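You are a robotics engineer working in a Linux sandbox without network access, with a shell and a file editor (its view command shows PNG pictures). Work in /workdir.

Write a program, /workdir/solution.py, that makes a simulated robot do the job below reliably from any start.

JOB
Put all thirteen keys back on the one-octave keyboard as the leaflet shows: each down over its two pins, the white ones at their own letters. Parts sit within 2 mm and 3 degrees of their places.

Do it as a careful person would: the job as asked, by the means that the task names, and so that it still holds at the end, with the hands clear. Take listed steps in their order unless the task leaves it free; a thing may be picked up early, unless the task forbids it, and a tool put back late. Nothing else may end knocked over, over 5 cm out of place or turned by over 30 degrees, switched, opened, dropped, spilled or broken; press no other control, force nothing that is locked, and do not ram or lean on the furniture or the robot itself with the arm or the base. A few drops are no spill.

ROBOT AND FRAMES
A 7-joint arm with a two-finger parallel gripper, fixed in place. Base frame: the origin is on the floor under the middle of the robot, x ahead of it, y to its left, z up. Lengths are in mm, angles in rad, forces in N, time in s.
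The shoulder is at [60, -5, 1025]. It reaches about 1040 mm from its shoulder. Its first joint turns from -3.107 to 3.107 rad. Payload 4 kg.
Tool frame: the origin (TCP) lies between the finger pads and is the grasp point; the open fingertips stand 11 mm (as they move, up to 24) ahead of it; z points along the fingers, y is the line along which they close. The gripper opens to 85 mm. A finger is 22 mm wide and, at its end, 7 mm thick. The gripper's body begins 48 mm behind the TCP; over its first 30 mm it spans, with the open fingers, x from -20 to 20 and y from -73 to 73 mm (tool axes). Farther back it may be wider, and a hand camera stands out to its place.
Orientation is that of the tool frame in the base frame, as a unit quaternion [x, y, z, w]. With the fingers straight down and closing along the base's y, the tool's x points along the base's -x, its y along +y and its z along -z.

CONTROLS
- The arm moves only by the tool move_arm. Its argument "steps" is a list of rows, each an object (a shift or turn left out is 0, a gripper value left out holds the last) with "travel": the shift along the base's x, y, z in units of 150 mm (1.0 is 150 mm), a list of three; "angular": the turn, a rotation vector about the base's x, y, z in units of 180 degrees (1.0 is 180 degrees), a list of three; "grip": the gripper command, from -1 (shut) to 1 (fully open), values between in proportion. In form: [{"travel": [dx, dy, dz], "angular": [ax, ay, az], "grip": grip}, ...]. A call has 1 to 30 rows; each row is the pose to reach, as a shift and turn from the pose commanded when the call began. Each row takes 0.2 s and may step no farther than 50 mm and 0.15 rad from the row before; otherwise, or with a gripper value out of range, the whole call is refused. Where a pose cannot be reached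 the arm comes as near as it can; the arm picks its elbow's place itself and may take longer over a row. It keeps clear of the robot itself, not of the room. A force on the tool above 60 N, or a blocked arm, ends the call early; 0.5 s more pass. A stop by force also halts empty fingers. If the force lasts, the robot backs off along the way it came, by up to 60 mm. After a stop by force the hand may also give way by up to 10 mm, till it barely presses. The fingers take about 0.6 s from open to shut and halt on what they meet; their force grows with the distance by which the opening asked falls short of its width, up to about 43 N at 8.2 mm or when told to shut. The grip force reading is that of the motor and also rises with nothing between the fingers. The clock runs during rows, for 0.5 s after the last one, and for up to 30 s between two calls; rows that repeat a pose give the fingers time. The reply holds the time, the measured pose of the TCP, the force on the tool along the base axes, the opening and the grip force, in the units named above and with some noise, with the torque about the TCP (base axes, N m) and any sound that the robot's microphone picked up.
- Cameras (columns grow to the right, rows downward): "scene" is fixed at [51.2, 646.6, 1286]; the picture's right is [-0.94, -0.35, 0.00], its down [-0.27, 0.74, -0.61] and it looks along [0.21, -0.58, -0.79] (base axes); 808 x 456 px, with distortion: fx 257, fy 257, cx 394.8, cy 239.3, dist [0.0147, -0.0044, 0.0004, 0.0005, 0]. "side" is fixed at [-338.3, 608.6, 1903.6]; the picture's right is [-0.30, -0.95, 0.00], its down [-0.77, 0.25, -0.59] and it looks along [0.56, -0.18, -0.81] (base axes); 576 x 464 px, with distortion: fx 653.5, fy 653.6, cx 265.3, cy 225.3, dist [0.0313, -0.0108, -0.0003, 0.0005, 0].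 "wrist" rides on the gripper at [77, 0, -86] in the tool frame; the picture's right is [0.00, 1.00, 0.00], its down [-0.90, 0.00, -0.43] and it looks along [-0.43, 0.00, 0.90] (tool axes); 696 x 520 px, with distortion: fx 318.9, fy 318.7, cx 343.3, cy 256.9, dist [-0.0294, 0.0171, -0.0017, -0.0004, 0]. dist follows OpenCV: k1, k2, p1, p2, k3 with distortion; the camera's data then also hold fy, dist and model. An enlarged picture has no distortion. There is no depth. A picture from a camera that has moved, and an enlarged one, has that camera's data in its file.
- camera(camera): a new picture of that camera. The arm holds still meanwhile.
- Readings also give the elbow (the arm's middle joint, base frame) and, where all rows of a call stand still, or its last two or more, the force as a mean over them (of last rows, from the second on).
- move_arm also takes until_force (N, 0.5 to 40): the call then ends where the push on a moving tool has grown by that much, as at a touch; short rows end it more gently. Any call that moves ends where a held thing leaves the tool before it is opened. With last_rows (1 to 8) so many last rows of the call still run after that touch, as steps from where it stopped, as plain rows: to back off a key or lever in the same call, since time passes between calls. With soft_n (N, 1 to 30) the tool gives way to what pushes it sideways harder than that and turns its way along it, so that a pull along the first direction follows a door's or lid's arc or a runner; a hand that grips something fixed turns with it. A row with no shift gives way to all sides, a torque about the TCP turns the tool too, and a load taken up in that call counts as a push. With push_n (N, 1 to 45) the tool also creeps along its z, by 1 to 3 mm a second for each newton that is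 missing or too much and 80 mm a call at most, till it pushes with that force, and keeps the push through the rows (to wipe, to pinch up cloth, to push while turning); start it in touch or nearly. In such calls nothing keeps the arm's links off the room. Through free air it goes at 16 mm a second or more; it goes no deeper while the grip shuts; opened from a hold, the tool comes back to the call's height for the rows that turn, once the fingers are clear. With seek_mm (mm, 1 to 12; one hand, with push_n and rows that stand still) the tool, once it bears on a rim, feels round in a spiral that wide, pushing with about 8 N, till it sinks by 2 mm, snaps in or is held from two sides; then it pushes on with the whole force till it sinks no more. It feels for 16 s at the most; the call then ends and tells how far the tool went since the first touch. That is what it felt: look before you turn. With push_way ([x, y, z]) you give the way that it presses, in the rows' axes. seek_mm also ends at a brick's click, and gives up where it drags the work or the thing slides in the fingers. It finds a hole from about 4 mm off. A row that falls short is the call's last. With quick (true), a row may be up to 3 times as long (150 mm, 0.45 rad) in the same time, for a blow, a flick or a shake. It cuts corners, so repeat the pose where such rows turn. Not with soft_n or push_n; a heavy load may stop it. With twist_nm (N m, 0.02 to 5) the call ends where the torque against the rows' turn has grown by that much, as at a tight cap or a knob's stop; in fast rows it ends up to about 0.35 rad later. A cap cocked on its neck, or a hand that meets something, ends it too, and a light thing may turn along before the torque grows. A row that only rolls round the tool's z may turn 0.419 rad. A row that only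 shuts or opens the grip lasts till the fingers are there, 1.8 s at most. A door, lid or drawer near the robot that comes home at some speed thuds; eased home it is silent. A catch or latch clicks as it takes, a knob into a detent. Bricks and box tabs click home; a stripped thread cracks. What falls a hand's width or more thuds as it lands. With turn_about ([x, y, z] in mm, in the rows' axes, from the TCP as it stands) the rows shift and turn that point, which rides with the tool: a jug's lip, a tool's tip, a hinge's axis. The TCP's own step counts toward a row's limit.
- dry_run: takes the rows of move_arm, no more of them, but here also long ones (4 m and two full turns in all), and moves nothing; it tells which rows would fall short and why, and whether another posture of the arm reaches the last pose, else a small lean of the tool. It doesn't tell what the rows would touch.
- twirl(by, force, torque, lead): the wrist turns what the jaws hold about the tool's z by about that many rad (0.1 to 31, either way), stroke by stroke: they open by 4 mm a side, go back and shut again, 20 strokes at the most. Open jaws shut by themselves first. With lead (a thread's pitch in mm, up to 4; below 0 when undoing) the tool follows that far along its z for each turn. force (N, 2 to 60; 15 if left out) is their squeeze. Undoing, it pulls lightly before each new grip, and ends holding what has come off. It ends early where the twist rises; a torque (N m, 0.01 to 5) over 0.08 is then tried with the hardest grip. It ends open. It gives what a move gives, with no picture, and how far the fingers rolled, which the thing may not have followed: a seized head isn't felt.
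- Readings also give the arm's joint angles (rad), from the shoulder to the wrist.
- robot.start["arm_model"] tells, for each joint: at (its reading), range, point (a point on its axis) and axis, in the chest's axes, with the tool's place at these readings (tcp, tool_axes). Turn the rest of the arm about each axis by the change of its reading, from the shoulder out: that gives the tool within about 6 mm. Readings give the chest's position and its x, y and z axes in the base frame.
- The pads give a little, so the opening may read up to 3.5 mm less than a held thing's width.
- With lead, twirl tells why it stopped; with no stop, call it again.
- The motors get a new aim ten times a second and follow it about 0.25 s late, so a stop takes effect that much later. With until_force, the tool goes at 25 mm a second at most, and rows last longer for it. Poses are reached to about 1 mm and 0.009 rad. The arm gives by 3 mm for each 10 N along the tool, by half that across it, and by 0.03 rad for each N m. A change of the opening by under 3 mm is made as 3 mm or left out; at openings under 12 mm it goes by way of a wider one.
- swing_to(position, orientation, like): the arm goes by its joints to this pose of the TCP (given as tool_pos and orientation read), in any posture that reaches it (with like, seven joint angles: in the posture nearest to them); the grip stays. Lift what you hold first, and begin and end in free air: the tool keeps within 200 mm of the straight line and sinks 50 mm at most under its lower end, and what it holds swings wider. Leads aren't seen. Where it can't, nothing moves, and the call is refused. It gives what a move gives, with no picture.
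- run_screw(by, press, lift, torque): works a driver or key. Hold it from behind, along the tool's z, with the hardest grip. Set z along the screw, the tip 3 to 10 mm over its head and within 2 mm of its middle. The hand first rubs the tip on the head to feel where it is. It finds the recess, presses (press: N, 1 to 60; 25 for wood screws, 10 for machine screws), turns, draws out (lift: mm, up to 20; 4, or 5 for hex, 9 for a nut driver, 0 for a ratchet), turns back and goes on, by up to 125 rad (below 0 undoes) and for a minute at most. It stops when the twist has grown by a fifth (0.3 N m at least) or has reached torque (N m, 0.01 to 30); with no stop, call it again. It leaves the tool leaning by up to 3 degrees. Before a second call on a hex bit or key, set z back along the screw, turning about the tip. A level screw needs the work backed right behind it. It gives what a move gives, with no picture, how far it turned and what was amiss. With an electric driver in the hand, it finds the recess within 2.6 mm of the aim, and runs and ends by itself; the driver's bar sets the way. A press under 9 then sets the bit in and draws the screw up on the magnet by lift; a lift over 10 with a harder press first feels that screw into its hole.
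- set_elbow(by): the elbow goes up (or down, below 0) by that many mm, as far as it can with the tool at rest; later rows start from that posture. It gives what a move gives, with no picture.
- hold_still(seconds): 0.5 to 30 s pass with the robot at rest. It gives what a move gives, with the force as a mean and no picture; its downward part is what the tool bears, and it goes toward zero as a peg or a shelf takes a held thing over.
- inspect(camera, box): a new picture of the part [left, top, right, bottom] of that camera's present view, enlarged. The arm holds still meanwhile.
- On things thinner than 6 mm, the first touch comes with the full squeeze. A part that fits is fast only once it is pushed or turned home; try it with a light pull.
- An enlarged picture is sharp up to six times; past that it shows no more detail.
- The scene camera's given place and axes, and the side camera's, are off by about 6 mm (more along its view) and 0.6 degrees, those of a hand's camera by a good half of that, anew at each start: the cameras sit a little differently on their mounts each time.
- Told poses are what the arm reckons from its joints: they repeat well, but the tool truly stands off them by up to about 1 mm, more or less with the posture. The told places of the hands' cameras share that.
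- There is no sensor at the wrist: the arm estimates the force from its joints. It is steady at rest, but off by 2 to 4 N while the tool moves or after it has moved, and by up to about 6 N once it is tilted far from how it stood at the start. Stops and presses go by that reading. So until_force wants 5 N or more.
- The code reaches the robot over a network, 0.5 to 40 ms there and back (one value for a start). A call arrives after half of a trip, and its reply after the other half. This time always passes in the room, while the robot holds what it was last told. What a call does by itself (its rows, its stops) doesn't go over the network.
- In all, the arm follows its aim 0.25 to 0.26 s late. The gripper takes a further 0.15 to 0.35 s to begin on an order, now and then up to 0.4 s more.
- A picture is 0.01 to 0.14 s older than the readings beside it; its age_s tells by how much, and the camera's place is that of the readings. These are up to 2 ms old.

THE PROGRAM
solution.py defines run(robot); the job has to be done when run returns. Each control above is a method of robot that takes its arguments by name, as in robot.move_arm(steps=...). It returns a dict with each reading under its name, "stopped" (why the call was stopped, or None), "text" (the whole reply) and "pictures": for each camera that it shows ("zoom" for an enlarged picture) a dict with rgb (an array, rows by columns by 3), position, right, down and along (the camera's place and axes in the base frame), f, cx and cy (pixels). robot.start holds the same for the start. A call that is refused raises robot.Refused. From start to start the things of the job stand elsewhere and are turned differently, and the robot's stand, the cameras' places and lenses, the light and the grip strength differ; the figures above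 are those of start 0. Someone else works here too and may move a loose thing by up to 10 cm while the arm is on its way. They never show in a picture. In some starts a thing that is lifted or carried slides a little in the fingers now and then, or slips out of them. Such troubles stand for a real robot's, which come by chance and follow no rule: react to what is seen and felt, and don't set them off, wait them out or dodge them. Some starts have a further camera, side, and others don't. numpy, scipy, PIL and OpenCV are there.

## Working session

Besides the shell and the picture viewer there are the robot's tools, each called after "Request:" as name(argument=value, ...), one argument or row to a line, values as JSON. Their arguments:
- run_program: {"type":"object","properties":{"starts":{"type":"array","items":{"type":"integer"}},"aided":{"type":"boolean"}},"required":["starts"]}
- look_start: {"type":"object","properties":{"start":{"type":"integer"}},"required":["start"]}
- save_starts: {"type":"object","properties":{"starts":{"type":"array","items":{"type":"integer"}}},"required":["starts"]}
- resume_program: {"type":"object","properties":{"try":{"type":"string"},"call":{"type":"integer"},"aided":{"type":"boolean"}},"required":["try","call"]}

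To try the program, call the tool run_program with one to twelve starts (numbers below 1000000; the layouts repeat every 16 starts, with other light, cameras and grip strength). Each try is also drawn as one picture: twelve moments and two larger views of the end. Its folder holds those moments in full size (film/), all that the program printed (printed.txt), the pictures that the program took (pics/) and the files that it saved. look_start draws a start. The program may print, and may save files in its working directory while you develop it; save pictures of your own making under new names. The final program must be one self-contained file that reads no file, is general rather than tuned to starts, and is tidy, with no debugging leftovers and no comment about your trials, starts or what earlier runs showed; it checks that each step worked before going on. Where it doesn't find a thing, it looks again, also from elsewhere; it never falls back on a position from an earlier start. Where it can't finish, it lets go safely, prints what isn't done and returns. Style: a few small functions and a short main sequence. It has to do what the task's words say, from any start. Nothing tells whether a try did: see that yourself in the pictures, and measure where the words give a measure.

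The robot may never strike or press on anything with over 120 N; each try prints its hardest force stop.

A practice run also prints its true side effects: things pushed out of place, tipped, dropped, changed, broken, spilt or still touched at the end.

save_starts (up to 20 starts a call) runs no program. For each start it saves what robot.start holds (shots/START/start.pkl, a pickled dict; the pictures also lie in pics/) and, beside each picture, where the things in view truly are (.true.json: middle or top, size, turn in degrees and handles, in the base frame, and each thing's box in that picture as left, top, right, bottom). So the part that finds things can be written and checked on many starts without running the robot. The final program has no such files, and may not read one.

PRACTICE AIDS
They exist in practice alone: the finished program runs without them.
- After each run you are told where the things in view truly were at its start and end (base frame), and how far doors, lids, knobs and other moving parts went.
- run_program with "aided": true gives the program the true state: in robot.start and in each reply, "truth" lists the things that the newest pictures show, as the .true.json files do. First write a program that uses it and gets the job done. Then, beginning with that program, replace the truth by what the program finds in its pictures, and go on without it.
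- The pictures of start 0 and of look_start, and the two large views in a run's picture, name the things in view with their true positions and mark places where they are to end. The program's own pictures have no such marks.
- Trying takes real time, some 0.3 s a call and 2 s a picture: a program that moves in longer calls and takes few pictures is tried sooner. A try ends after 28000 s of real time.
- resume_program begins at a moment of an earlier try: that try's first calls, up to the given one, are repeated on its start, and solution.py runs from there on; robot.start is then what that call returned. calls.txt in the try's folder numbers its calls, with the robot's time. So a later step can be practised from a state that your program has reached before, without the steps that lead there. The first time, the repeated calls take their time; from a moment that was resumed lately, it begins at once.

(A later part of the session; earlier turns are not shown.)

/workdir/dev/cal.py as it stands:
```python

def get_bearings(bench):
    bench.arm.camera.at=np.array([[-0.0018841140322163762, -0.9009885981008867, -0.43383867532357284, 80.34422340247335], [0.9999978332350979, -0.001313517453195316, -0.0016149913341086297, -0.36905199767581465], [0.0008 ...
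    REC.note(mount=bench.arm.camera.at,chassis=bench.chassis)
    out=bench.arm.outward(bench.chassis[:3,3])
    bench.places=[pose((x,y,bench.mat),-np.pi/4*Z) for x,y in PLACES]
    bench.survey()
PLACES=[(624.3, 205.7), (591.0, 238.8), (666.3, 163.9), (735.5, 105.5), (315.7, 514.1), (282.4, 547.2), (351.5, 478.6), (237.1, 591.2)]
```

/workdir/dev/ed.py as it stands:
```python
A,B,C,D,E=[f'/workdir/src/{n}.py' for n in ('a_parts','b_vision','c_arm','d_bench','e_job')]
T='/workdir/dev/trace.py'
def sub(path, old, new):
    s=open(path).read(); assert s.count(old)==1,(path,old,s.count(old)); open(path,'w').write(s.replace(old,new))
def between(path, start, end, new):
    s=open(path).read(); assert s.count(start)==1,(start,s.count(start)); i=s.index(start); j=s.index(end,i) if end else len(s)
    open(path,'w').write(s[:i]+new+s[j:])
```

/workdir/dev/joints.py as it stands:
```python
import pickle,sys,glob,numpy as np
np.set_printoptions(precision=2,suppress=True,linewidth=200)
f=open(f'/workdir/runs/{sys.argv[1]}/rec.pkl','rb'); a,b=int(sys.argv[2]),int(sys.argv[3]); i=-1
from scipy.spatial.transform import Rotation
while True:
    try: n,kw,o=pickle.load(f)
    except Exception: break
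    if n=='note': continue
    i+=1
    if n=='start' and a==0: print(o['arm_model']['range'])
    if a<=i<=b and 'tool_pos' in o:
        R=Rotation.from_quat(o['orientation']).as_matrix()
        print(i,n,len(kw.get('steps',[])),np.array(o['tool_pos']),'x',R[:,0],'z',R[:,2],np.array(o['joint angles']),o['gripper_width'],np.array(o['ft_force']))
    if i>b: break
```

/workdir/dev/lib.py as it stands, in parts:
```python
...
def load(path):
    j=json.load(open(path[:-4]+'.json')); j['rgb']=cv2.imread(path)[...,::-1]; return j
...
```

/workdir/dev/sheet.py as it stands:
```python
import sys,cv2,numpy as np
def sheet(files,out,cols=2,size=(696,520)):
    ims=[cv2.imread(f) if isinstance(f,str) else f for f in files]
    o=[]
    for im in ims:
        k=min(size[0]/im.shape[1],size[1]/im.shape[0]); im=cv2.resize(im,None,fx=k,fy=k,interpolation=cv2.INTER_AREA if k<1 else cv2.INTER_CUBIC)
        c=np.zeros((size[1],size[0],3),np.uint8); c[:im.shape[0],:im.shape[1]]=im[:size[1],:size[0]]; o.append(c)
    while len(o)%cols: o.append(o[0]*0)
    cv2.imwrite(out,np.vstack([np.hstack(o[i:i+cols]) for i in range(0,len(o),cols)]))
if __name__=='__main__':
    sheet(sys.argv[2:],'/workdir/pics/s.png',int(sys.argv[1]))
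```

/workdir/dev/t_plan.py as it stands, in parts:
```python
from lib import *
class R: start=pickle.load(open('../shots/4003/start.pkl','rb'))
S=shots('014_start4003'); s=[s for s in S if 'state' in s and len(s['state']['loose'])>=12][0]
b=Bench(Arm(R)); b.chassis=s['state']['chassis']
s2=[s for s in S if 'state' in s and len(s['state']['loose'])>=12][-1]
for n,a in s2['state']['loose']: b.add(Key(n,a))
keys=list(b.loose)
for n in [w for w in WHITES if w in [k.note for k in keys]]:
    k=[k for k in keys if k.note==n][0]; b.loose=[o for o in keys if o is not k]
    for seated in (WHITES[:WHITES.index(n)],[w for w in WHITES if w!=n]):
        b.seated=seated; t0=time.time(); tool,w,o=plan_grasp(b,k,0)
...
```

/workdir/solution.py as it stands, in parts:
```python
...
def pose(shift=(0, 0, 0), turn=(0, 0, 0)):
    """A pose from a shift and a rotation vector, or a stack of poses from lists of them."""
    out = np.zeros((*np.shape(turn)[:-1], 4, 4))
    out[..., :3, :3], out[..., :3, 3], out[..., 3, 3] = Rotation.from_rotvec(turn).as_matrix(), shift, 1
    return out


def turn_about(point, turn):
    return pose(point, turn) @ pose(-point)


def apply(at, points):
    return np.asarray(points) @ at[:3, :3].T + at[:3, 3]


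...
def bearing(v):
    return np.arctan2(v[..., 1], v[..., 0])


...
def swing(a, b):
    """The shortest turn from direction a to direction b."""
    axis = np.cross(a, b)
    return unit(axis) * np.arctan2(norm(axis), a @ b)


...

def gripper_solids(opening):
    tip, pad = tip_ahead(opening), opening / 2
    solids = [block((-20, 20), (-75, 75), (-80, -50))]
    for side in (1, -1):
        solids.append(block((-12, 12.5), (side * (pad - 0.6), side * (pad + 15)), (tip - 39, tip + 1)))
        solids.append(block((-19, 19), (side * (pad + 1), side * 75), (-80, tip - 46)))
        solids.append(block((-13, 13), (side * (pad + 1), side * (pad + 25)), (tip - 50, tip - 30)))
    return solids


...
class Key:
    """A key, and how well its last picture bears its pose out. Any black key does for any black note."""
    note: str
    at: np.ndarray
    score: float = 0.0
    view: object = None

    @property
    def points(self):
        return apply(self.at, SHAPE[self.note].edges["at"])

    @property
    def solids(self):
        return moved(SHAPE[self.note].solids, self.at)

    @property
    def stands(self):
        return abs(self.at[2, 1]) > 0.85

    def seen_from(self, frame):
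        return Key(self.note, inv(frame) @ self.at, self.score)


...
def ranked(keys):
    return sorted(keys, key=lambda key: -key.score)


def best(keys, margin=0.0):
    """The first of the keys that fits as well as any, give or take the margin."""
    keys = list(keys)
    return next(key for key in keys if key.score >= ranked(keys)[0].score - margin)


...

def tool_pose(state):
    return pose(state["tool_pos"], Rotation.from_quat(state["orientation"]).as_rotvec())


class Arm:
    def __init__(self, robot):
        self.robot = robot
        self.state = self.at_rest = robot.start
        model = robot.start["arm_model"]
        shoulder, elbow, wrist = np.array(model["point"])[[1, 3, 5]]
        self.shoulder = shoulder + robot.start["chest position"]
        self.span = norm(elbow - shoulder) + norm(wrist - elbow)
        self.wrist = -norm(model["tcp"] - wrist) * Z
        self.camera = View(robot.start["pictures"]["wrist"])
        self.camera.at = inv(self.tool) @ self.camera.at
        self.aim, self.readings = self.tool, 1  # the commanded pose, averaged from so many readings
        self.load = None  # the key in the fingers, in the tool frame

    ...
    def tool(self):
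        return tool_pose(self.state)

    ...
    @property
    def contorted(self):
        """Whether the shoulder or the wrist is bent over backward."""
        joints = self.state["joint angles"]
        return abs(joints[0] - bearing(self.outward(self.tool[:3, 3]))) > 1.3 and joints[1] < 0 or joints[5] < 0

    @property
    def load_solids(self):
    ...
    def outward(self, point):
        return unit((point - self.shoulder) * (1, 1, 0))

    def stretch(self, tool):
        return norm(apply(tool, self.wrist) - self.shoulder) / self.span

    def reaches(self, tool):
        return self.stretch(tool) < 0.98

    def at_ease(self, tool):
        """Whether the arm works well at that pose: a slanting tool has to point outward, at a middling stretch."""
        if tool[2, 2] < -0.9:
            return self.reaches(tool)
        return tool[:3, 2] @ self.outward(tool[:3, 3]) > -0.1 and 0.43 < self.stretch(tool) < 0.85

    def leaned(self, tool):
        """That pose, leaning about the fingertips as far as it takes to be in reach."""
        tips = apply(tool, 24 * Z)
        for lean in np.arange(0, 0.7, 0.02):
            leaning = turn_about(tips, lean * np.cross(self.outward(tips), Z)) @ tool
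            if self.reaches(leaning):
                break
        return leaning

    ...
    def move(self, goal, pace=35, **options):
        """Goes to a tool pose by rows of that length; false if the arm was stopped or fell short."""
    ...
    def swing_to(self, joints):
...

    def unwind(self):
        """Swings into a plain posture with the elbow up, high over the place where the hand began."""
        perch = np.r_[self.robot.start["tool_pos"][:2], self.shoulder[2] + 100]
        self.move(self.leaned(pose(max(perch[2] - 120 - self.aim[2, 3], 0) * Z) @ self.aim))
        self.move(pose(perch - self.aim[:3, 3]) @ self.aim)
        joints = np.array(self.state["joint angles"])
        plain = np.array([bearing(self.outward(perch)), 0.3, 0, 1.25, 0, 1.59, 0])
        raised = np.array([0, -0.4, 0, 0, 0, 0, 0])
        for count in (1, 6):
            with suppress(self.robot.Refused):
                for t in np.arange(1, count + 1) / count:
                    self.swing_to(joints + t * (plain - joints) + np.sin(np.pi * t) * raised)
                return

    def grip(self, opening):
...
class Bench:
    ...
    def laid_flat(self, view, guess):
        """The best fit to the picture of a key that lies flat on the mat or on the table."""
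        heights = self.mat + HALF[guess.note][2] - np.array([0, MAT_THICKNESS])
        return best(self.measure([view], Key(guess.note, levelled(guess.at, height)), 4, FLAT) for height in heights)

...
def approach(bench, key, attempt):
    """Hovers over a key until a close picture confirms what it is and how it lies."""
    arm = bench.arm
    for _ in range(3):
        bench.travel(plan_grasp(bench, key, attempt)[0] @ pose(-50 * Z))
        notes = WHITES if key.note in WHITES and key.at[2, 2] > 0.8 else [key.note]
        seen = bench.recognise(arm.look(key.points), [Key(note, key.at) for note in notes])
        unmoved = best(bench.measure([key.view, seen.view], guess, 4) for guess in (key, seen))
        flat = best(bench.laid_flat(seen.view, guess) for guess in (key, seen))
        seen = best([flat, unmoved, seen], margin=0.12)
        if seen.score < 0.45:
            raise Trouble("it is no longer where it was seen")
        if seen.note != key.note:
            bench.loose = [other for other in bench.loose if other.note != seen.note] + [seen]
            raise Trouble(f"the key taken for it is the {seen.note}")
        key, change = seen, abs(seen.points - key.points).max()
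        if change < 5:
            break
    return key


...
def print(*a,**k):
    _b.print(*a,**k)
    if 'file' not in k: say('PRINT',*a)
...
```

```bash
cd /workdir && python3 dev/odd.py '021*7020' | cut -c1-90 | head -70; python3 dev/odd.py '021*70[37]*' | grep -v "ROUND 130\|SETDOWN" | cut -c1-90 | head -70
```

```text
== 021_start7020
[81] INJECT D 0.12
[95] ROUND 130 D 0.68 [321. 519.2 755. ] y-47.5 p-0.1 r-179.2 err 0 8s
[101] ROUND 25 D 0.73 [320.9 518.9 755.1] y-47.5 p-0.0 r-180.0 err 0 8s
[127] placed D True False 0.5 [ 0.14 0.15 6.13 -5.29 0.42 -0.02]
[130] # move_arm ["stopped in row 18: the force on the tool changed by a
[132] PRESS D False
[132] PRINT D: it did not come down in its seat
[144] ROUND 130 D 0.79 [465.1 444.3 781.8] y-45.0 p-5.2 r-179.9 err 1 7s
[150] ROUND 25 D 0.81 [465.2 443.8 781.9] y-44.9 p-5.3 r179.9 err 1 8s
[170] SETDOWN D [391.3 350.3 756.1] y58.2 p0.4 r179.9 err 1 
[192] SETDOWN D [340.6 412.5 816.3] y-69.7 p89.7 r123.4 err 1 
[214] SETDOWN D [688.4 270.1 755.8] y133.9 p0.0 r-0.1 err 1 
[249] INJECT E 0.71
[262] ROUND 130 E 0.88 [563.8 328.4 778. ] y-46.2 p0.6 r62.4 err 0 8s
[268] ROUND 25 E 0.79 [564. 328.7 778.5] y-46.1 p0.8 r62.6 err 1 8s
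[288] SETDOWN E [637.8 221.1 754.1] y136.7 p-0.0 r90.1 err 2 
[311] SETDOWN E [382.5 357.2 816.3] y67.8 p89.9 r-63.7 err 1 
[312] # move_arm ["out of reach, approached as far as the arm can: row 2
[313] UNWIND [ 2.11 0.73 1.01 2.21 -2.6 -0.25 -1.76] [ 2.67 0.53 1.43 1.62 -2.92 -1.18 -1.
[314] # move_arm ["out of reach, approached as far as the arm can: row 1
[315] # move_arm ["out of reach, approached as far as the arm can: row 1
[317] UNWIND [ 2.67 0.52 1.43 1.63 -2.91 -1.17 -1.31] [ 2.67 0.52 1.43 1.62 -2.91 -1.18 -1
[318] # move_arm ["out of reach, approached as far as the arm can: row 1
[320] UNWIND [ 2.67 0.51 1.43 1.63 -2.91 -1.17 -1.31] [ 2.68 0.51 1.43 1.63 -2.91 -1.17 -1
[320] PRINT E: the arm was held up on its way
[325] UNWIND [ 2.73 0.48 1.41 1.53 -2.86 -1.32 -1.35] [ 2.67 0.51 1.43 1.63 -2.9 -1.17 -1.
[326] # move_arm ["out of reach, approached as far as the arm can: row 2
[327] # move_arm ["out of reach, approached as far as the arm can: row 2
[329] UNWIND [ 2.69 0.53 1.57 1.69 -3.05 -1.1 -1.07] [ 2.68 0.53 1.53 1.62 -3.04 -1.17 -1.
[330] # move_arm ["out of reach, approached as far as the arm can: row 1
[332] UNWIND [ 2.68 0.53 1.55 1.63 -3.06 -1.16 -1.15] [ 2.68 0.54 1.54 1.62 -3.06 -1.17 -1
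[333] # move_arm ["out of reach, approached as far as the arm can: row 1
[334] # move_arm ["out of reach, approached as far as the arm can: row 1
[336] UNWIND [ 2.68 0.53 1.54 1.62 -3.06 -1.17 -1.15] [ 2.68 0.53 1.54 1.61 -3.06 -1.18 -1
[337] # move_arm ["out of reach, approached as far as the arm can: row 1
[339] UNWIND [ 2.68 0.53 1.54 1.62 -3.06 -1.18 -1.15] [ 2.68 0.53 1.54 1.62 -3.06 -1.18 -1
[340] # move_arm ["out of reach, approached as far as the arm can: row 1
[341] # move_arm ["out of reach, approached as far as the arm can: row 1
[343] UNWIND [ 2.68 0.53 1.54 1.62 -3.06 -1.17 -1.16] [ 2.67 0.53 1.54 1.61 -3.06 -1.18 -1
[344] # move_arm ["out of reach, approached as far as the arm can: row 1
[346] UNWIND [ 2.67 0.53 1.54 1.61 -3.06 -1.18 -1.16] [ 2.68 0.53 1.54 1.61 -3.06 -1.18 -1
[347] # move_arm ["out of reach, approached as far as the arm can: row 1
[348] # move_arm ["out of reach, approached as far as the arm can: row 1
[350] UNWIND [ 2.68 0.53 1.54 1.61 -3.06 -1.18 -1.16] [ 2.68 0.53 1.54 1.61 -3.06 -1.18 -1
[351] # move_arm ["out of reach, approached as far as the arm can: row 1
[353] UNWIND [ 2.68 0.53 1.54 1.61 -3.06 -1.18 -1.16] [ 2.67 0.53 1.54 1.61 -3.06 -1.18 -1
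[354] # move_arm ["out of reach, approached as far as the arm can: row 1
[355] # move_arm ["out of reach, approached as far as the arm can: row 1
[357] UNWIND [ 2.67 0.53 1.54 1.61 -3.06 -1.18 -1.16] [ 2.68 0.53 1.54 1.61 -3.06 -1.18 -1
[358] # move_arm ["out of reach, approached as far as the arm can: row 1
[360] UNWIND [ 2.68 0.53 1.54 1.61 -3.06 -1.18 -1.16] [ 2.68 0.53 1.54 1.61 -3.06 -1.18 -1
[361] # move_arm ["out of reach, approached as far as the arm can: row 1
[362] # move_arm ["out of reach, approached as far as the arm can: row 1
[364] UNWIND [ 2.68 0.53 1.54 1.61 -3.06 -1.18 -1.16] [ 2.68 0.53 1.54 1.61 -3.06 -1.18 -1
[365] # move_arm ["out of reach, approached as far as the arm can: row 1
[367] UNWIND [ 2.68 0.53 1.54 1.61 -3.06 -1.18 -1.16] [ 2.68 0.53 1.54 1.61 -3.06 -1.18 -1
[368] # move_arm ["out of reach, approached as far as the arm can: row 1
[369] # move_arm ["out of reach, approached as far as the arm can: row 1
[371] UNWIND [ 2.68 0.53 1.54 1.61 -3.06 -1.18 -1.16] [ 2.68 0.53 1.54 1.61 -3.06 -1.18 -1
[372] # move_arm ["out of reach, approached as far as the arm can: row 1
[374] UNWIND [ 2.68 0.53 1.54 1.61 -3.06 -1.18 -1.16] [ 2.68 0.53 1.54 1.61 -3.06 -1.18 -1
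[375] # move_arm ["out of reach, approached as far as the arm can: row 1
[376] # move_arm ["out of reach, approached as far as the arm can: row 1
[378] UNWIND [ 2.68 0.53 1.54 1.61 -3.06 -1.18 -1.16] [ 2.68 0.53 1.54 1.61 -3.06 -1.18 -1
[379] # move_arm ["out of reach, approached as far as the arm can: row 1
[381] UNWIND [ 2.68 0.53 1.54 1.61 -3.06 -1.18 -1.16] [ 2.68 0.53 1.54 1.61 -3.06 -1.18 -1
[382] # move_arm ["out of reach, approached as far as the arm can: row 1
[383] # move_arm ["out of reach, approached as far as the arm can: row 1
[385] UNWIND [ 2.68 0.53 1.54 1.61 -3.06 -1.18 -1.16] [ 2.68 0.53 1.54 1.61 -3.06 -1.18 -1
== 021_start7037
[64] INJECT C 0.86
[83] ROUND 25 C 0.84 [343.4 348. 781. ] y-42.1 p7.0 r-90.3 err 1 7s
[97] held C True 0.67 [ 3.15 3.7 -0.21 -0.08 0.01 1.49]
[98] # move_arm ["stopped in row 17: the force on the tool changed by as
[128] # move_arm ['out of reach, approached as far as the arm can: row 1
[131] # move_arm ['out of reach, approached as far as the arm can: row 2
[134] UNWIND [ 1.45 1.97 2.54 2.14 -1.51 1.8 -3.06] [ 0.17 0.3 0.02 1.25 -0.01 1.59 0. ]
[150] # move_arm ["stopped in row 16: the force on the tool changed by a
[213] INJECT E 0.54
[233] ROUND 25 E 0.90 [441.4 203. 778.2] y-83.4 p-5.1 r6.1 err 1 8s
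[289] INJECT G 0.47
[308] ROUND 25 G 0.79 [254.4 386.1 781.3] y-46.3 p0.1 r-0.1 err 1 9s
[341] INJECT A 0.85
[360] ROUND 25 A 0.86 [418.5 283.1 783.1] y-43.2 p0.9 r-51.4 err 0 10s
[420] # move_arm ['out of reach, approached as far as the arm can: row 5
[421] # move_arm ['out of reach, approached as far as the arm can: row 1
[424] UNWIND [ 2.28 1.7 2.39 2.52 -1.58 1.64 -1.76] [ 0.15 0.3 0. 1.25 -0. 1.59 0. ]
[492] INJECT high C 0.63
[515] ROUND 25 high C 0.85 [434.9 242.6 781.2] y-44.4 p-0.1 r0.2 err 0 9s
[571] INJECT D# 0.48
[595] ROUND 25 C# 0.70 [465. 324.5 799.7] y-43.0 p-0.0 r0.0 err 1 8s
[628] INJECT F# 0.32
[669] INJECT G# 0.47
[776] PRINT All thirteen keys are in their seats.
  min {'rms': 0.23, 'add': 0.7, 'hover': 0.72, 'picked': 0.74, 'grip': 43.5, 'held': 0.67,
== 021_start7071
[21] rms 0.55 [0. 0.13 0.14]
[50] PRINT C: it is no longer where it was seen
[90] INJECT D 0.73
[109] ROUND 25 D 0.81 [434.6 412.2 782.6] y-46.9 p-2.9 r-89.9 err 1 8s
[256] INJECT G 0.58
[276] ROUND 25 G 0.78 [453.4 371.6 793.4] y-43.4 p-0.1 r-0.1 err 1 9s
[355] INJECT high C 1
[374] ROUND 25 high C 0.80 [596.6 275.1 787.7] y-47.8 p3.6 r90.2 err 1 9s
[410] held high C True 0.84 [ 3.18 0.06 0.06 0.01 0. -1.8 ]
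[441] UNWIND [ 1.24 1.34 1.23 1.4 2.66 -0.89 1.86] [ 0.2 0.3 -0.02 1.25 0.01 1.59 -0.01]
[474] INJECT C# 0.77
[494] ROUND 25 C# 0.86 [468.5 447.9 783.2] y-54.0 p7.1 r-90.2 err 1 8s
[539] UNWIND [-0.11 1.19 -1.29 2.34 -0.76 -0.68 -1.36] [ 0.2 0.3 0. 1.25 -0.01 1.59 0. ]
[563] UNWIND [-0.46 1.02 -0.29 1.37 2.5 -1.01 -1.01] [0.21 0.3 0. 1.25 0. 1.59 0. ]
[596] INJECT D# 0.48
[613] PRINT D#: it is no longer where it was seen
[688] INJECT F# 0.73
[710] ROUND 25 C# 0.79 [623.3 310.9 799.5] y-47.1 p-0.1 r-0.1 err 1 7s
[759] hover G# 0.62 [371.6 597.8 761.1] y-45.1 p-0.0 r0.0 err 0
[766] INJECT A# 0.42
[788] ROUND 25 C# 0.88 [472.7 461.1 794. ] y-43.0 p8.7 r0.0 err 1 8s
[865] PRINT All thirteen keys are in their seats.
  min {'rms': 0.55, 'add': 0.78, 'hover': 0.62, 'picked': 0.64, 'grip': 35.9, 'chassis': 0
```

```bash
cd /workdir && grep "^\[312\]\|^\[314\]" runs/021_start7020/log.txt | cut -c1-250; python3 dev/odd.py '021*7020' | awk -F'[][]' '$2>385' | grep -v "out of reach\|UNWIND . 2.6\|SETDOWN" | cut -c1-90 | head -40; cat dev/mkresume.py; python3 dev/joints.py 021_start7020 311 313; sed -n 312,316p runs/021_start7020/calls.txt | cut -c1-300
```

```text
[312]    # move_arm ["out of reach, approached as far as the arm can: row 2 (row 2: the arm would meet the robot's body; short by 10.0 mm and 0.0 rad)"]
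[314]    # move_arm ["out of reach, approached as far as the arm can: row 1 (row 1: the arm would meet the robot's body; short by 21.0 mm and 0.122 rad)"]
[451] ROUND 130 E 0.14 [509.7 678. 810.5] y-83.0 p-86.6 r58.6 err 99 8s
[461] ROUND 130 E 0.26 [182.6 539. 801.4] y46.7 p-2.3 r-48.9 err 79 8s
[471] ROUND 25 E -0.13 [191.6 501.9 778.3] y45.3 p-0.2 r111.9 err 92 9s
[481] ROUND 130 E 0.54 [383.2 357.1 817.1] y-44.5 p89.5 r48.7 err 2 9s
[491] ROUND 25 E 0.64 [382.7 356. 816.5] y-4.3 p89.8 r7.5 err 1 9s
[491] add E 0.64 [382.7 356. 816.5] y-4.3 p89.8 r7.5 err 1
[608] placed A True False 0.91 [ 0.15 -0.24 1.36 0.69 -0.38 0.26]
[611] # move_arm ["stopped in row 22: the force on the tool changed by a
[613] PRESS A True
[623] INJECT B 0.39
[645] held B True 0.93 [ 0.03 0.18 -2.03 3.84 -0.01 0.01]
[664] INJECT high C 0.92
[678] ROUND 130 high C 0.92 [574.9 326.5 781.5] y-44.7 p0.2 r0.4 err 1 9s
[684] ROUND 25 high C 0.93 [574.9 325.9 781.5] y-44.7 p0.1 r0.2 err 0 8s
[717] INJECT C# 0.3
[735] # move_arm ['heard: thud', 'stopped in row 3: the held thing left 
[735] PRINT C#: it slipped out of the fingers
[749] ROUND 130 C# 0.81 [450.8 540.1 761.9] y-44.9 p0.4 r0.2 err 1 7s
[755] ROUND 25 C# 0.81 [451. 539.7 761. ] y-45.1 p0.6 r-0.5 err 0 7s
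[771] # move_arm ["stopped in row 7: the force on the tool changed by as
[845] held D# True 0.87 [-0. -0.41 -0.37 3.76 -0.02 -0.05]
[930] PRINT All thirteen keys are in their seats.
import pickle,sys
f=open(f'/workdir/runs/{sys.argv[1]}/rec.pkl','rb')
while True:
    n,kw,o=pickle.load(f)
    if n=='note' and 'mount' in kw: break
open('cal.py','w').write(f'''
def get_bearings(bench):
    bench.arm.camera.at=np.array({kw['mount'].tolist()}); bench.chassis=np.array({kw['chassis'].tolist()})
    REC.note(mount=bench.arm.camera.at,chassis=bench.chassis)
    out=bench.arm.outward(bench.chassis[:3,3])
    bench.places=[pose((x,y,bench.mat),-np.pi/4*Z) for x,y in PLACES]
    bench.survey()
''')
import re
P=[tuple(map(float,re.search(r'\[ *([\d.-]+) +([\d.-]+)',l[l.index('add'):]).groups())) for l in open(f'/workdir/runs/{sys.argv[1]}/log.txt') if ' add ' in l and '#' not in l][:8]
open('cal.py','a').write(f'PLACES={P}\n')
312 move_arm 5 [330.8 353.4 932.5] x [-0.71 -0.05 -0.7 ] z [ 0.7   0.05 -0.72] [ 2.24  0.67  1.22  2.16 -2.94 -0.36 -1.33] 85.2 [ 1.3 -0.2  0. ]
313 move_arm 8 [ 199.   414.5 1124.7] x [-0.71 -0.05 -0.7 ] z [ 0.7   0.05 -0.71] [ 2.67  0.53  1.43  1.62 -2.92 -1.18 -1.32] 85.2 [ 0.6  0.4 -0.3]
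312 465.9 s move_arm
313 468.5 s move_arm
314 469.3 s move_arm
315 470.0 s move_arm
316 470.9 s move_arm
```

```bash
cd /workdir && cat > /tmp/z.py <<'E'

def run(robot):
    np.set_printoptions(precision=2,suppress=True,linewidth=200)
    import pickle
    s0=pickle.load(open('/workdir/runs/021_start7020/rec.pkl','rb'))[2] if 0 else S0
    m=s0['arm_model']
    def fk(q):
        at=tool_pose(s0)
        for p,a,d in list(zip(m['point'],m['axis'],np.array(q)-m['at']))[::-1]:
            at=turn_about(np.array(p)+s0['chest position'],d*np.array(a))@at
        return at
    def go(q):
        at=fk(q)
        try:
            r=robot.swing_to(position=at[:3,3].tolist(),like=q.tolist(),orientation=Rotation.from_matrix(at[:3,:3]).as_quat().tolist())
            print('ok',q,np.array(r['joint angles']),r['tool_pos']); return True
        except robot.Refused as e: print('no',q,at[:3,3],e)
    q0=np.array(robot.start['joint angles']); print(q0,robot.start['elbow'])
    plain=np.array([1.24,.3,0,1.25,0,1.59,0])
    go(plain)
    for bump in (-.4,0):
        if all(go(q0+t*(plain-q0)+np.sin(np.pi*t)*bump*np.eye(7)[1]) for t in np.arange(1,7)/6): break
E
python3 - <<'E'
import pickle
s=pickle.load(open('/workdir/runs/021_start7020/rec.pkl','rb'))[2]
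open('/tmp/z.py','a').write('S0='+repr({k:s[k] for k in ('arm_model','chest position','tool_pos','orientation')})+'\n')
E
cat src/*.py /tmp/z.py > solution.py
```

```text
(no output)
```

Request:
resume_program(
  try="021_start7020",
  call=313,
)

```text
start 7020: the program ran to its end; ended at 469 s after 3 calls; force stops 0; side effects: none; picture: runs/022_start7020/film.png
truly, at the start (base frame, mm): keyboard chassis middle [519.0, 416.0, 764.0], turned -45.0 degrees; white key middle [617.0, 201.0, 755.0], turned -45.0 degrees; white key middle [304.0, 512.0, 755.0], turned -45.0 degrees; white key middle [691.0, 128.0, 755.0], turned -45.0 degrees; white key middle [202.0, 600.0, 755.0], turned 133.0 degrees; white key middle [341.0, 476.0, 755.0], turned -45.0 degrees; white key middle [654.0, 164.0, 755.0], turned -45.0 degrees; white key middle [267.0, 549.0, 755.0], turned -45.0 degrees; white key middle [580.0, 238.0, 755.0], turned -45.0 degrees; black key middle [360.0, 667.0, 761.0], turned -45.0 degrees; black key middle [402.0, 624.0, 761.0], turned -45.0 degrees; black key middle [445.0, 582.0, 761.0], turned -45.0 degrees; black key middle [697.0, 332.0, 761.0], turned -45.0 degrees; black key middle [743.0, 286.0, 761.0], turned -45.0 degrees; work mat middle [506.0, 403.0, 743.0], turned -45.0 degrees
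truly, at the end (base frame, mm): keyboard chassis middle [519.0, 416.0, 764.0], turned -45.0 degrees; white key middle [448.0, 461.0, 775.0], turned -45.0 degrees; white key middle [464.0, 444.0, 775.0], turned -45.0 degrees; white key middle [378.0, 356.0, 816.0], turned 4.0 degrees; white key middle [202.0, 600.0, 755.0], turned 133.0 degrees; white key middle [341.0, 476.0, 755.0], turned -45.0 degrees; white key middle [654.0, 164.0, 755.0], turned -45.0 degrees; white key middle [267.0, 549.0, 755.0], turned -45.0 degrees; white key middle [580.0, 238.0, 755.0], turned -45.0 degrees; black key middle [360.0, 667.0, 761.0], turned -45.0 degrees; black key middle [402.0, 624.0, 761.0], turned -45.0 degrees; black key middle [445.0, 582.0, 761.0], turned -45.0 degrees; black key middle [697.0, 332.0, 761.0], turned -45.0 degrees; black key middle [743.0, 286.0, 761.0], turned -45.0 degrees
[ 2.67  0.53  1.43  1.62 -2.92 -1.18 -1.32] [-128.9, 109.0, 1385.0]
no [1.24 0.3  0.   1.25 0.   1.59 0.  ] [ 201.6  415.7 1123.9] it found no way there; nothing moved
no [ 2.43  0.29  1.19  1.56 -2.43 -0.71 -1.1 ] [ 305.29  536.47 1259.65] it found no way there; nothing moved
no [ 2.43  0.49  1.19  1.56 -2.43 -0.71 -1.1 ] [ 272.43  564.76 1222.35] it found no way there; nothing moved
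```

```bash
cd /workdir && python3 - <<'E'
s=open('/tmp/z.py').read()
i=s.index("    go(plain)"); j=s.index("S0=")
s=s[:i]+'''    def mv(goal):
        a=Arm.__new__(Arm); a.robot=robot; a.state=robot.hold_still(seconds=.5); a.aim=a.tool; a.readings=1; a.load=None; a.shoulder=np.array([60,0,1025.])
        print('move',a.move(goal(a)),np.array(a.state['joint angles']),a.state['elbow'],[l for l in a.state['text'].split('\\n') if 'reach' in l]); return np.array(a.state['joint angles'])
    go(q0+[-.01,0,0,0,0,0,.1])
    q0=mv(lambda a: turn_about(a.aim[:3,3],swing(a.aim[:3,2],-Z))@a.aim)
    go(plain) or all(go(q0+t*(plain-q0)+np.sin(np.pi*t)*-.4*np.eye(7)[1]) for t in np.arange(1,7)/6)
'''+s[j:]
open('/tmp/z.py','w').write(s)
E
cat src/*.py /tmp/z.py > solution.py
```

```text
(no output)
```

Request:
resume_program(
  try="021_start7020",
  call=313,
)

```text
start 7020: the program ran to its end; ended at 470 s after 5 calls; force stops 0; side effects: none; picture: runs/023_start7020/film.png
truly, at the start (base frame, mm): keyboard chassis middle [519.0, 416.0, 764.0], turned -45.0 degrees; white key middle [617.0, 201.0, 755.0], turned -45.0 degrees; white key middle [304.0, 512.0, 755.0], turned -45.0 degrees; white key middle [691.0, 128.0, 755.0], turned -45.0 degrees; white key middle [202.0, 600.0, 755.0], turned 133.0 degrees; white key middle [341.0, 476.0, 755.0], turned -45.0 degrees; white key middle [654.0, 164.0, 755.0], turned -45.0 degrees; white key middle [267.0, 549.0, 755.0], turned -45.0 degrees; white key middle [580.0, 238.0, 755.0], turned -45.0 degrees; black key middle [360.0, 667.0, 761.0], turned -45.0 degrees; black key middle [402.0, 624.0, 761.0], turned -45.0 degrees; black key middle [445.0, 582.0, 761.0], turned -45.0 degrees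; black key middle [697.0, 332.0, 761.0], turned -45.0 degrees; black key middle [743.0, 286.0, 761.0], turned -45.0 degrees; work mat middle [506.0, 403.0, 743.0], turned -45.0 degrees
truly, at the end (base frame, mm): keyboard chassis middle [519.0, 416.0, 764.0], turned -45.0 degrees; white key middle [448.0, 461.0, 775.0], turned -45.0 degrees; white key middle [464.0, 444.0, 775.0], turned -45.0 degrees; white key middle [378.0, 356.0, 816.0], turned 4.0 degrees; white key middle [202.0, 600.0, 755.0], turned 133.0 degrees; white key middle [341.0, 476.0, 755.0], turned -45.0 degrees; white key middle [654.0, 164.0, 755.0], turned -45.0 degrees; white key middle [267.0, 549.0, 755.0], turned -45.0 degrees; white key middle [580.0, 238.0, 755.0], turned -45.0 degrees; black key middle [360.0, 667.0, 761.0], turned -45.0 degrees; black key middle [402.0, 624.0, 761.0], turned -45.0 degrees; black key middle [445.0, 582.0, 761.0], turned -45.0 degrees; black key middle [697.0, 332.0, 761.0], turned -45.0 degrees; black key middle [743.0, 286.0, 761.0], turned -45.0 degrees
[ 2.67  0.53  1.43  1.62 -2.92 -1.18 -1.32] [-128.9, 109.0, 1385.0]
no [ 2.66  0.53  1.43  1.62 -2.92 -1.18 -1.22] [ 202.8   413.42 1124.87] it found no way there; nothing moved
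move False [ 2.66  0.52  1.42  1.61 -2.92 -1.19 -1.31] [-124.0, 108.8, 1388.0] ["out of reach, approached as far as the arm can: row 1 (row 1: the arm would meet the robot's body; short by 0.0 mm and 0.105 rad)"]
no [1.24 0.3  0.   1.25 0.   1.59 0.  ] [ 201.6  415.7 1123.9] it found no way there; nothing moved
no [ 2.42  0.28  1.19  1.55 -2.44 -0.73 -1.09] [ 308.92  534.05 1262.22] it found no way there; nothing moved
```

```bash
cd /workdir && cat > /tmp/e4.py <<'EOF'
exec(open('/workdir/dev/ed.py').read())
between(C,'    def unwind(','    def grip','''    def unwind(self):
        """Lifts the hand, turns the arm off its stand and swings it into a plain posture, in stages if need be."""
        turn = bearing(self.outward(self.aim[:3, 3])) - 0.15 * self.state["joint angles"][0]
        perch = apply(pose(self.shoulder, turn * Z), (500, 0, 100))
        self.move(self.leaned(pose(max(perch[2] - 120 - self.aim[2, 3], 0) * Z) @ self.aim))
        self.move(pose(perch - self.aim[:3, 3]) @ self.aim)
        joints, plain, raised = np.array([self.state["joint angles"], (turn, 0.3, 0, 1.25, 0, 1.59, 0), -0.4 * np.eye(7)[1]])
        for count in (1, 6):
            with suppress(self.robot.Refused):
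                for t in np.arange(1, count + 1) / count:
                    self.swing_to(joints + t * (plain - joints) + np.sin(np.pi * t) * raised)
                return

''')
between(C,'    def contorted(','    @property\n    def load_solids','''    def contorted(self):
        """Whether the elbow has swung far aside or the wrist is bent over backward."""
        joints = self.state["joint angles"]
        return abs(joints[2]) > 1.5 or joints[5] < 0

''')
between(C,'    def at_ease(','    def leaned','''    def at_ease(self, tool):
        """Whether the arm works well at that pose: a slanting tool has to point aside, at a middling stretch."""
        if tool[2, 2] < -0.9:
            return self.reaches(tool)
        return -0.1 < tool[:3, 2] @ self.outward(tool[:3, 3]) < 0.58 and 0.43 < self.stretch(tool) < 0.88

''')
sub(E,'''        flat = best(bench.laid_flat(seen.view, guess) for guess in (key, seen))
        seen = best([flat, unmoved, seen], margin=0.12)
''','''        flat = ranked(bench.laid_flat(seen.view, guess) for guess in (key, seen) if guess.at[2, 2] > 0.8)
        seen = best([*flat, unmoved, seen], margin=0.12)
''')
EOF
python3 /tmp/e4.py; python3 - <<'E'
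s=open('/tmp/z.py').read()
i=s.index("    def mv("); j=s.index("S0=")
s=s[:i]+'''    class R:
        start=S0; Refused=robot.Refused
        def __getattr__(s,n):
            def f(**k):
                r=getattr(robot,n)(**k); print(n,np.array(r['joint angles']),r['tool_pos']); return r
            return f
    a=Arm.__new__(Arm); a.robot=R(); a.state=robot.start; a.aim=a.tool; a.readings=1; a.load=None; a.shoulder=np.array([60,0,1025.]); a.wrist=-384*Z; a.span=735
    a.unwind()
'''+s[j:]
open('/tmp/z.py','w').write(s)
E
cat src/*.py /tmp/z.py > solution.py; cd dev; cat > t_j.py <<'E'
from lib import *
for d in sorted(glob.glob('/workdir/runs/018*')):
    f=open(d+'/rec.pkl','rb'); Q=[]
    while True:
        try: n,kw,o=pickle.load(f)
        except Exception: break
        if 'joint angles' in o: Q.append(o['joint angles'])
    Q=np.array(Q[5:]); print(d[-4:],Q.min(0),Q.max(0))
E
python3 t_j.py; cat t_plan.py | head -40
```

```text
5034 [ 0.23  0.4  -0.43  0.42 -0.33  0.55 -1.32] [1.24 1.29 0.34 1.79 0.36 1.49 1.29]
5051 [-0.09 -0.01 -0.81  0.75 -0.21  0.42 -1.49] [1.34 1.14 0.18 2.2  0.56 1.34 1.21]
6001 [ 0.14  0.41 -1.    0.43 -0.08  0.58 -1.48] [1.29 1.33 0.11 1.77 0.85 1.61 1.57]
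6008 [-0.04  0.2  -0.84  0.86 -0.12  0.43 -2.56] [1.57 1.18 0.23 2.12 0.8  1.35 2.24]
6011 [-0.26  0.12 -0.83  0.75 -0.01  0.42 -1.55] [1.24 1.17 0.04 2.21 0.68 1.37 1.16]
from lib import *
class R: start=pickle.load(open('../shots/4003/start.pkl','rb'))
S=shots('014_start4003'); s=[s for s in S if 'state' in s and len(s['state']['loose'])>=12][0]
b=Bench(Arm(R)); b.chassis=s['state']['chassis']
s2=[s for s in S if 'state' in s and len(s['state']['loose'])>=12][-1]
for n,a in s2['state']['loose']: b.add(Key(n,a))
keys=list(b.loose)
for n in [w for w in WHITES if w in [k.note for k in keys]]:
    k=[k for k in keys if k.note==n][0]; b.loose=[o for o in keys if o is not k]
    for seated in (WHITES[:WHITES.index(n)],[w for w in WHITES if w!=n]):
        b.seated=seated; t0=time.time(); tool,w,o=plan_grasp(b,k,0)
        print(n,apply(inv(k.at)@tool,tip_ahead(w)*Z),w,o,round(time.time()-t0,2),end=' | ')
    print()
b.seated=[]
for note in ('D','C#'):
  k=[k for k in keys if k.note==note][0]; b.loose=[o for o in keys if o is not k]
  for roll,sl in ((np.pi/2,0),(np.pi/2,1),(np.pi,1),(0,1)):
    kk=Key(note,k.at@pose(turn=-roll*Y)); tool=grasp(kk,roll,0,20 if sl else 11,sl)[0]; arm=b.arm; arm.load=kk.seen_from(tool)
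    class Stop(Exception): pass
    def travel(goal): 
        at=goal@arm.load.at; key=Key(note,pose(-35*Z)@at); print(note,round(roll,1),sl,key.at[:3,3],'z',goal[:3,2],'stretch',round(arm.stretch(goal),2),round(arm.stretch(slanted_grasp(key)[0]),2),'room',distances(key.points,b.solids(key.at,True)[1:]).min().round(),b.room(pose(-25*Z)@goal,45).round(),round(time.time()-t0,1)); raise Stop
    b.travel=travel; t0=time.time()
    try: set_down(b)
    except Stop: pass
```

Request:
resume_program(
  try="021_start7020",
  call=313,
)

```text
start 7020: the program ran to its end; ended at 471 s after 4 calls; force stops 0; side effects: none; picture: runs/024_start7020/film.png
truly, at the start (base frame, mm): keyboard chassis middle [519.0, 416.0, 764.0], turned -45.0 degrees; white key middle [617.0, 201.0, 755.0], turned -45.0 degrees; white key middle [304.0, 512.0, 755.0], turned -45.0 degrees; white key middle [691.0, 128.0, 755.0], turned -45.0 degrees; white key middle [202.0, 600.0, 755.0], turned 133.0 degrees; white key middle [341.0, 476.0, 755.0], turned -45.0 degrees; white key middle [654.0, 164.0, 755.0], turned -45.0 degrees; white key middle [267.0, 549.0, 755.0], turned -45.0 degrees; white key middle [580.0, 238.0, 755.0], turned -45.0 degrees; black key middle [360.0, 667.0, 761.0], turned -45.0 degrees; black key middle [402.0, 624.0, 761.0], turned -45.0 degrees; black key middle [445.0, 582.0, 761.0], turned -45.0 degrees; black key middle [697.0, 332.0, 761.0], turned -45.0 degrees; black key middle [743.0, 286.0, 761.0], turned -45.0 degrees; work mat middle [506.0, 403.0, 743.0], turned -45.0 degrees
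truly, at the end (base frame, mm): keyboard chassis middle [519.0, 416.0, 764.0], turned -45.0 degrees; white key middle [448.0, 461.0, 775.0], turned -45.0 degrees; white key middle [464.0, 444.0, 775.0], turned -45.0 degrees; white key middle [378.0, 356.0, 816.0], turned 4.0 degrees; white key middle [202.0, 600.0, 755.0], turned 133.0 degrees; white key middle [341.0, 476.0, 755.0], turned -45.0 degrees; white key middle [654.0, 164.0, 755.0], turned -45.0 degrees; white key middle [267.0, 549.0, 755.0], turned -45.0 degrees; white key middle [580.0, 238.0, 755.0], turned -45.0 degrees; black key middle [360.0, 667.0, 761.0], turned -45.0 degrees; black key middle [402.0, 624.0, 761.0], turned -45.0 degrees; black key middle [445.0, 582.0, 761.0], turned -45.0 degrees; black key middle [697.0, 332.0, 761.0], turned -45.0 degrees; black key middle [743.0, 286.0, 761.0], turned -45.0 degrees
[ 2.67  0.53  1.43  1.62 -2.92 -1.18 -1.32] [-128.9, 109.0, 1385.0]
move_arm [ 2.67  0.53  1.43  1.62 -2.92 -1.18 -1.32] [199.1, 414.4, 1124.8]
move_arm [ 2.62  0.57  1.59  1.68 -3.03 -1.06 -1.11] [252.0, 403.2, 1124.9]
```

```bash
cd /workdir && python3 - <<'E'
s=open('/tmp/z.py').read()
s=s.replace("print(n,np.array(r['joint angles']),r['tool_pos']); return r","print(n,np.array(r['joint angles']),r['elbow'],[l[-110:] for l in r['text'].split('\\n') if 'reach' in l or 'elbow ' in l]); return r")
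s=s.replace("    a.unwind()\n","""    a.state=a.robot.set_elbow(by=100)
    go(np.array(a.state['joint angles'])+[0,0,0,0,0,0,.1])
    a.state=a.robot.set_elbow(by=-100)
    go(np.array(a.state['joint angles'])+[0,0,0,0,0,0,.1])
    a.state=robot.hold_still(seconds=.5); a.aim=a.tool
    a.move(turn_about(a.shoulder,-.4*Z)@a.aim)
    go(np.array(a.state['joint angles'])+[0,0,0,0,0,0,.1])
""")
open('/tmp/z.py','w').write(s)
E
cat src/*.py /tmp/z.py > solution.py; python3 dev/odd.py '021*7020' | awk -F'[][]' '$2>425 && $2<452' | cut -c1-120; python3 dev/joints.py 021_start7020 436 446 | cut -c1-150; python3 dev/joints.py 021_start7020 298 311 | cut -c1-150
```

```text
[427] UNWIND [ 2.68 0.53 1.54 1.61 -3.06 -1.18 -1.16] [ 2.68 0.53 1.54 1.61 -3.06 -1.18 -1.16]
[428] # move_arm ["out of reach, approached as far as the arm can: row 1
[430] UNWIND [ 2.68 0.53 1.54 1.61 -3.06 -1.18 -1.16] [ 2.68 0.53 1.54 1.61 -3.06 -1.18 -1.16]
[431] # move_arm ["out of reach, approached as far as the arm can: row 1
[432] # move_arm ["out of reach, approached as far as the arm can: row 1
[434] UNWIND [ 2.68 0.53 1.54 1.61 -3.06 -1.18 -1.16] [ 2.68 0.53 1.54 1.61 -3.06 -1.18 -1.16]
[435] # move_arm ["out of reach, approached as far as the arm can: row 1
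[437] UNWIND [ 2.68 0.53 1.54 1.61 -3.06 -1.18 -1.16] [ 2.68 0.53 1.54 1.61 -3.06 -1.18 -1.16]
[438] # move_arm ["out of reach, approached as far as the arm can: row 1
[439] # move_arm ["out of reach, approached as far as the arm can: row 1
[442] UNWIND [ 2.68 0.53 1.54 1.61 -3.06 -1.18 -1.16] [ 1.26 0.3 0. 1.25 0. 1.59 -0. ]
[451] ROUND 130 E 0.14 [509.7 678. 810.5] y-83.0 p-86.6 r58.6 err 99 8s
436 move_arm 2 [ 198.8  414.2 1125.4] x [-0.77 -0.07 -0.63] z [ 0.63  0.07 -0.77] [ 2.68  0.53  1.54  1.61 -3.06 -1.18 -1.16] 85.2 [ 1.  -0.4  0.5]
437 move_arm 2 [ 198.8  414.2 1125.4] x [-0.77 -0.07 -0.63] z [ 0.63  0.07 -0.77] [ 2.68  0.53  1.54  1.61 -3.06 -1.18 -1.16] 85.2 [ 1.  -0.4  0.4]
438 move_arm 28 [ 198.8  414.2 1125.4] x [-0.77 -0.07 -0.63] z [ 0.63  0.07 -0.77] [ 2.68  0.53  1.54  1.61 -3.06 -1.18 -1.16] 85.2 [ 1.2 -0.5  0.5]
439 move_arm 28 [ 198.8  414.2 1125.4] x [-0.77 -0.07 -0.63] z [ 0.63  0.07 -0.77] [ 2.68  0.53  1.54  1.61 -3.06 -1.18 -1.16] 85.2 [ 1.  -0.5  0.5]
440 move_arm 2 [ 198.8  414.2 1125.4] x [-0.77 -0.07 -0.63] z [ 0.63  0.07 -0.77] [ 2.68  0.53  1.54  1.61 -3.06 -1.18 -1.16] 85.2 [ 1.1 -0.6  0.5]
441 move_arm 2 [ 198.8  414.2 1125.4] x [-0.77 -0.07 -0.63] z [ 0.63  0.07 -0.77] [ 2.68  0.53  1.54  1.61 -3.06 -1.18 -1.16] 85.2 [ 1.1 -0.6  0.5]
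442 swing_to 0 [ 193.6  418.5 1124.3] x [0.31 0.95 0.  ] z [ 0.  0. -1.] [ 1.26  0.3   0.    1.25  0.    1.59 -0.  ] 85.2 [-0.7 -0.4  1.3]
443 move_arm 13 [335.  724.  923.9] x [0.72 0.65 0.25] z [ 0.1   0.26 -0.96] [ 1.22  1.1   0.09  0.46 -0.09  1.31 -0.43] 85.2 [ 0.4 -0.7  1.2]
444 move_arm 2 [334.2 725.2 919.8] x [0.72 0.65 0.25] z [ 0.1   0.26 -0.96] [ 1.23  1.1   0.09  0.47 -0.09  1.3  -0.44] 85.2 [ 1.2 -0.1  1.9]
445 hold_still 0 [334.3 725.2 920.1] x [0.72 0.65 0.25] z [ 0.1   0.26 -0.96] [ 1.23  1.1   0.09  0.47 -0.09  1.3  -0.44] 85.2 [ 1.2 -0.1  1.9]
298 hold_still 0 [614.8 197.7 774.5] x [0.48 0.52 0.7 ] z [ 0.48  0.51 -0.71] [ 0.59  1.    0.74  2.02 -2.09  1.08  2.42] 18.0 [1.3 0.3 1.4]
300 move_arm 5 [614.3 197.7 906.3] x [0.48 0.52 0.7 ] z [ 0.48  0.51 -0.71] [ 0.67  0.69  0.85  1.98 -1.73  0.96  2.1 ] 18.0 [ 1.4 -0.3 -0.2]
301 move_arm 28 [361.3 355.4 905.5] x [-0.7  -0.06 -0.71] z [ 0.71  0.05 -0.7 ] [ 2.11  0.76  1.17  2.17 -3.08 -0.23 -1.2 ] 18.0 [1.5 0.  0.7]
302 move_arm 2 [361.5 355.8 906.6] x [-0.71 -0.05 -0.71] z [ 0.7   0.05 -0.71] [ 2.1   0.74  1.16  2.17 -3.01 -0.22 -1.26] 18.0 [1.  0.2 0.5]
303 move_arm 2 [362.1 355.4 883.2] x [-0.71 -0.05 -0.71] z [ 0.7   0.05 -0.71] [ 2.07  0.8   1.11  2.19 -3.03 -0.17 -1.29] 18.0 [0.4 1.  1.2]
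304 hold_still 0 [362.  355.6 883.5] x [-0.71 -0.05 -0.71] z [ 0.71  0.05 -0.71] [ 2.07  0.8   1.11  2.19 -3.03 -0.17 -1.29] 18.0 [0.4 0.8 1.2]
306 move_arm 15 [362.2 355.7 849.5] x [-0.71 -0.05 -0.7 ] z [ 0.7   0.05 -0.71] [ 2.    0.85  1.    2.2  -2.72 -0.1  -1.65] 18.0 [1.1 0.5 4. ]
307 move_arm 3 [361.7 355.3 848.7] x [-0.71 -0.05 -0.7 ] z [ 0.7   0.05 -0.71] [ 2.    0.85  1.    2.2  -2.72 -0.1  -1.65] 21.7 [1.5 0.6 1.1]
308 move_arm 6 [330.2 353.8 881. ] x [-0.71 -0.05 -0.7 ] z [ 0.7   0.05 -0.71] [ 2.11  0.73  1.01  2.21 -2.6  -0.25 -1.76] 21.7 [ 2.3 -0.4 -0.7]
309 move_arm 3 [330.3 353.8 880.9] x [-0.71 -0.05 -0.7 ] z [ 0.7   0.05 -0.71] [ 2.11  0.73  1.01  2.21 -2.6  -0.25 -1.76] 85.2 [ 2.2 -0.4 -0.5]
310 hold_still 0 [330.3 353.9 880.9] x [-0.71 -0.05 -0.7 ] z [ 0.7   0.05 -0.71] [ 2.11  0.73  1.01  2.21 -2.6  -0.25 -1.76] 85.2 [ 2.2 -0.5 -0.5]
```

Request:
resume_program(
  try="021_start7020",
  call=313,
)

```text
start 7020: the program ran to its end; ended at 473 s after 7 calls; force stops 0; side effects: none; picture: runs/025_start7020/film.png
truly, at the start (base frame, mm): keyboard chassis middle [519.0, 416.0, 764.0], turned -45.0 degrees; white key middle [617.0, 201.0, 755.0], turned -45.0 degrees; white key middle [304.0, 512.0, 755.0], turned -45.0 degrees; white key middle [691.0, 128.0, 755.0], turned -45.0 degrees; white key middle [202.0, 600.0, 755.0], turned 133.0 degrees; white key middle [341.0, 476.0, 755.0], turned -45.0 degrees; white key middle [654.0, 164.0, 755.0], turned -45.0 degrees; white key middle [267.0, 549.0, 755.0], turned -45.0 degrees; white key middle [580.0, 238.0, 755.0], turned -45.0 degrees; black key middle [360.0, 667.0, 761.0], turned -45.0 degrees; black key middle [402.0, 624.0, 761.0], turned -45.0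 degrees; black key middle [445.0, 582.0, 761.0], turned -45.0 degrees; black key middle [697.0, 332.0, 761.0], turned -45.0 degrees; black key middle [743.0, 286.0, 761.0], turned -45.0 degrees; work mat middle [506.0, 403.0, 743.0], turned -45.0 degrees
truly, at the end (base frame, mm): keyboard chassis middle [519.0, 416.0, 764.0], turned -45.0 degrees; white key middle [448.0, 461.0, 775.0], turned -45.0 degrees; white key middle [464.0, 444.0, 775.0], turned -45.0 degrees; white key middle [378.0, 356.0, 816.0], turned 4.0 degrees; white key middle [202.0, 600.0, 755.0], turned 133.0 degrees; white key middle [341.0, 476.0, 755.0], turned -45.0 degrees; white key middle [654.0, 164.0, 755.0], turned -45.0 degrees; white key middle [267.0, 549.0, 755.0], turned -45.0 degrees; white key middle [580.0, 238.0, 755.0], turned -45.0 degrees; black key middle [360.0, 667.0, 761.0], turned -45.0 degrees; black key middle [402.0, 624.0, 761.0], turned -45.0 degrees; black key middle [445.0, 582.0, 761.0], turned -45.0 degrees; black key middle [697.0, 332.0, 761.0], turned -45.0 degrees; black key middle [743.0, 286.0, 761.0], turned -45.0 degrees; work mat middle [506.0, 403.0, 743.0], turned -45.0 degrees
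[ 2.67  0.53  1.43  1.62 -2.92 -1.18 -1.32] [-128.9, 109.0, 1385.0]
set_elbow [ 2.67  0.53  1.43  1.62 -2.92 -1.18 -1.32] [-128.9, 109.0, 1385.0] ['out of reach, approached as far as the arm can: row 1']
no [ 2.67  0.53  1.43  1.62 -2.92 -1.18 -1.22] [ 199.24  414.04 1124.64] it found no way there; nothing moved
set_elbow [ 2.69  0.62  1.57  1.62 -3.06 -1.16 -1.18] [-160.0, 121.0, 1363.2] ['out of reach, approached as far as the arm can: row 1']
no [ 2.69  0.62  1.57  1.62 -3.06 -1.16 -1.08] [ 198.58  415.05 1125.08] it found no way there; nothing moved
move_arm [ 2.49  0.61  1.59  1.64 -3.05 -1.17 -1.18] [-129.0, 157.8, 1365.9] ["ached as far as the arm can: row 3 (row 3: the arm would meet the robot's body; short by 7.0 mm and 0.017 rad)"]
no [ 2.49  0.61  1.59  1.64 -3.05 -1.17 -1.08] [ 283.43  364.78 1125.31] it found no way there; nothing moved
```

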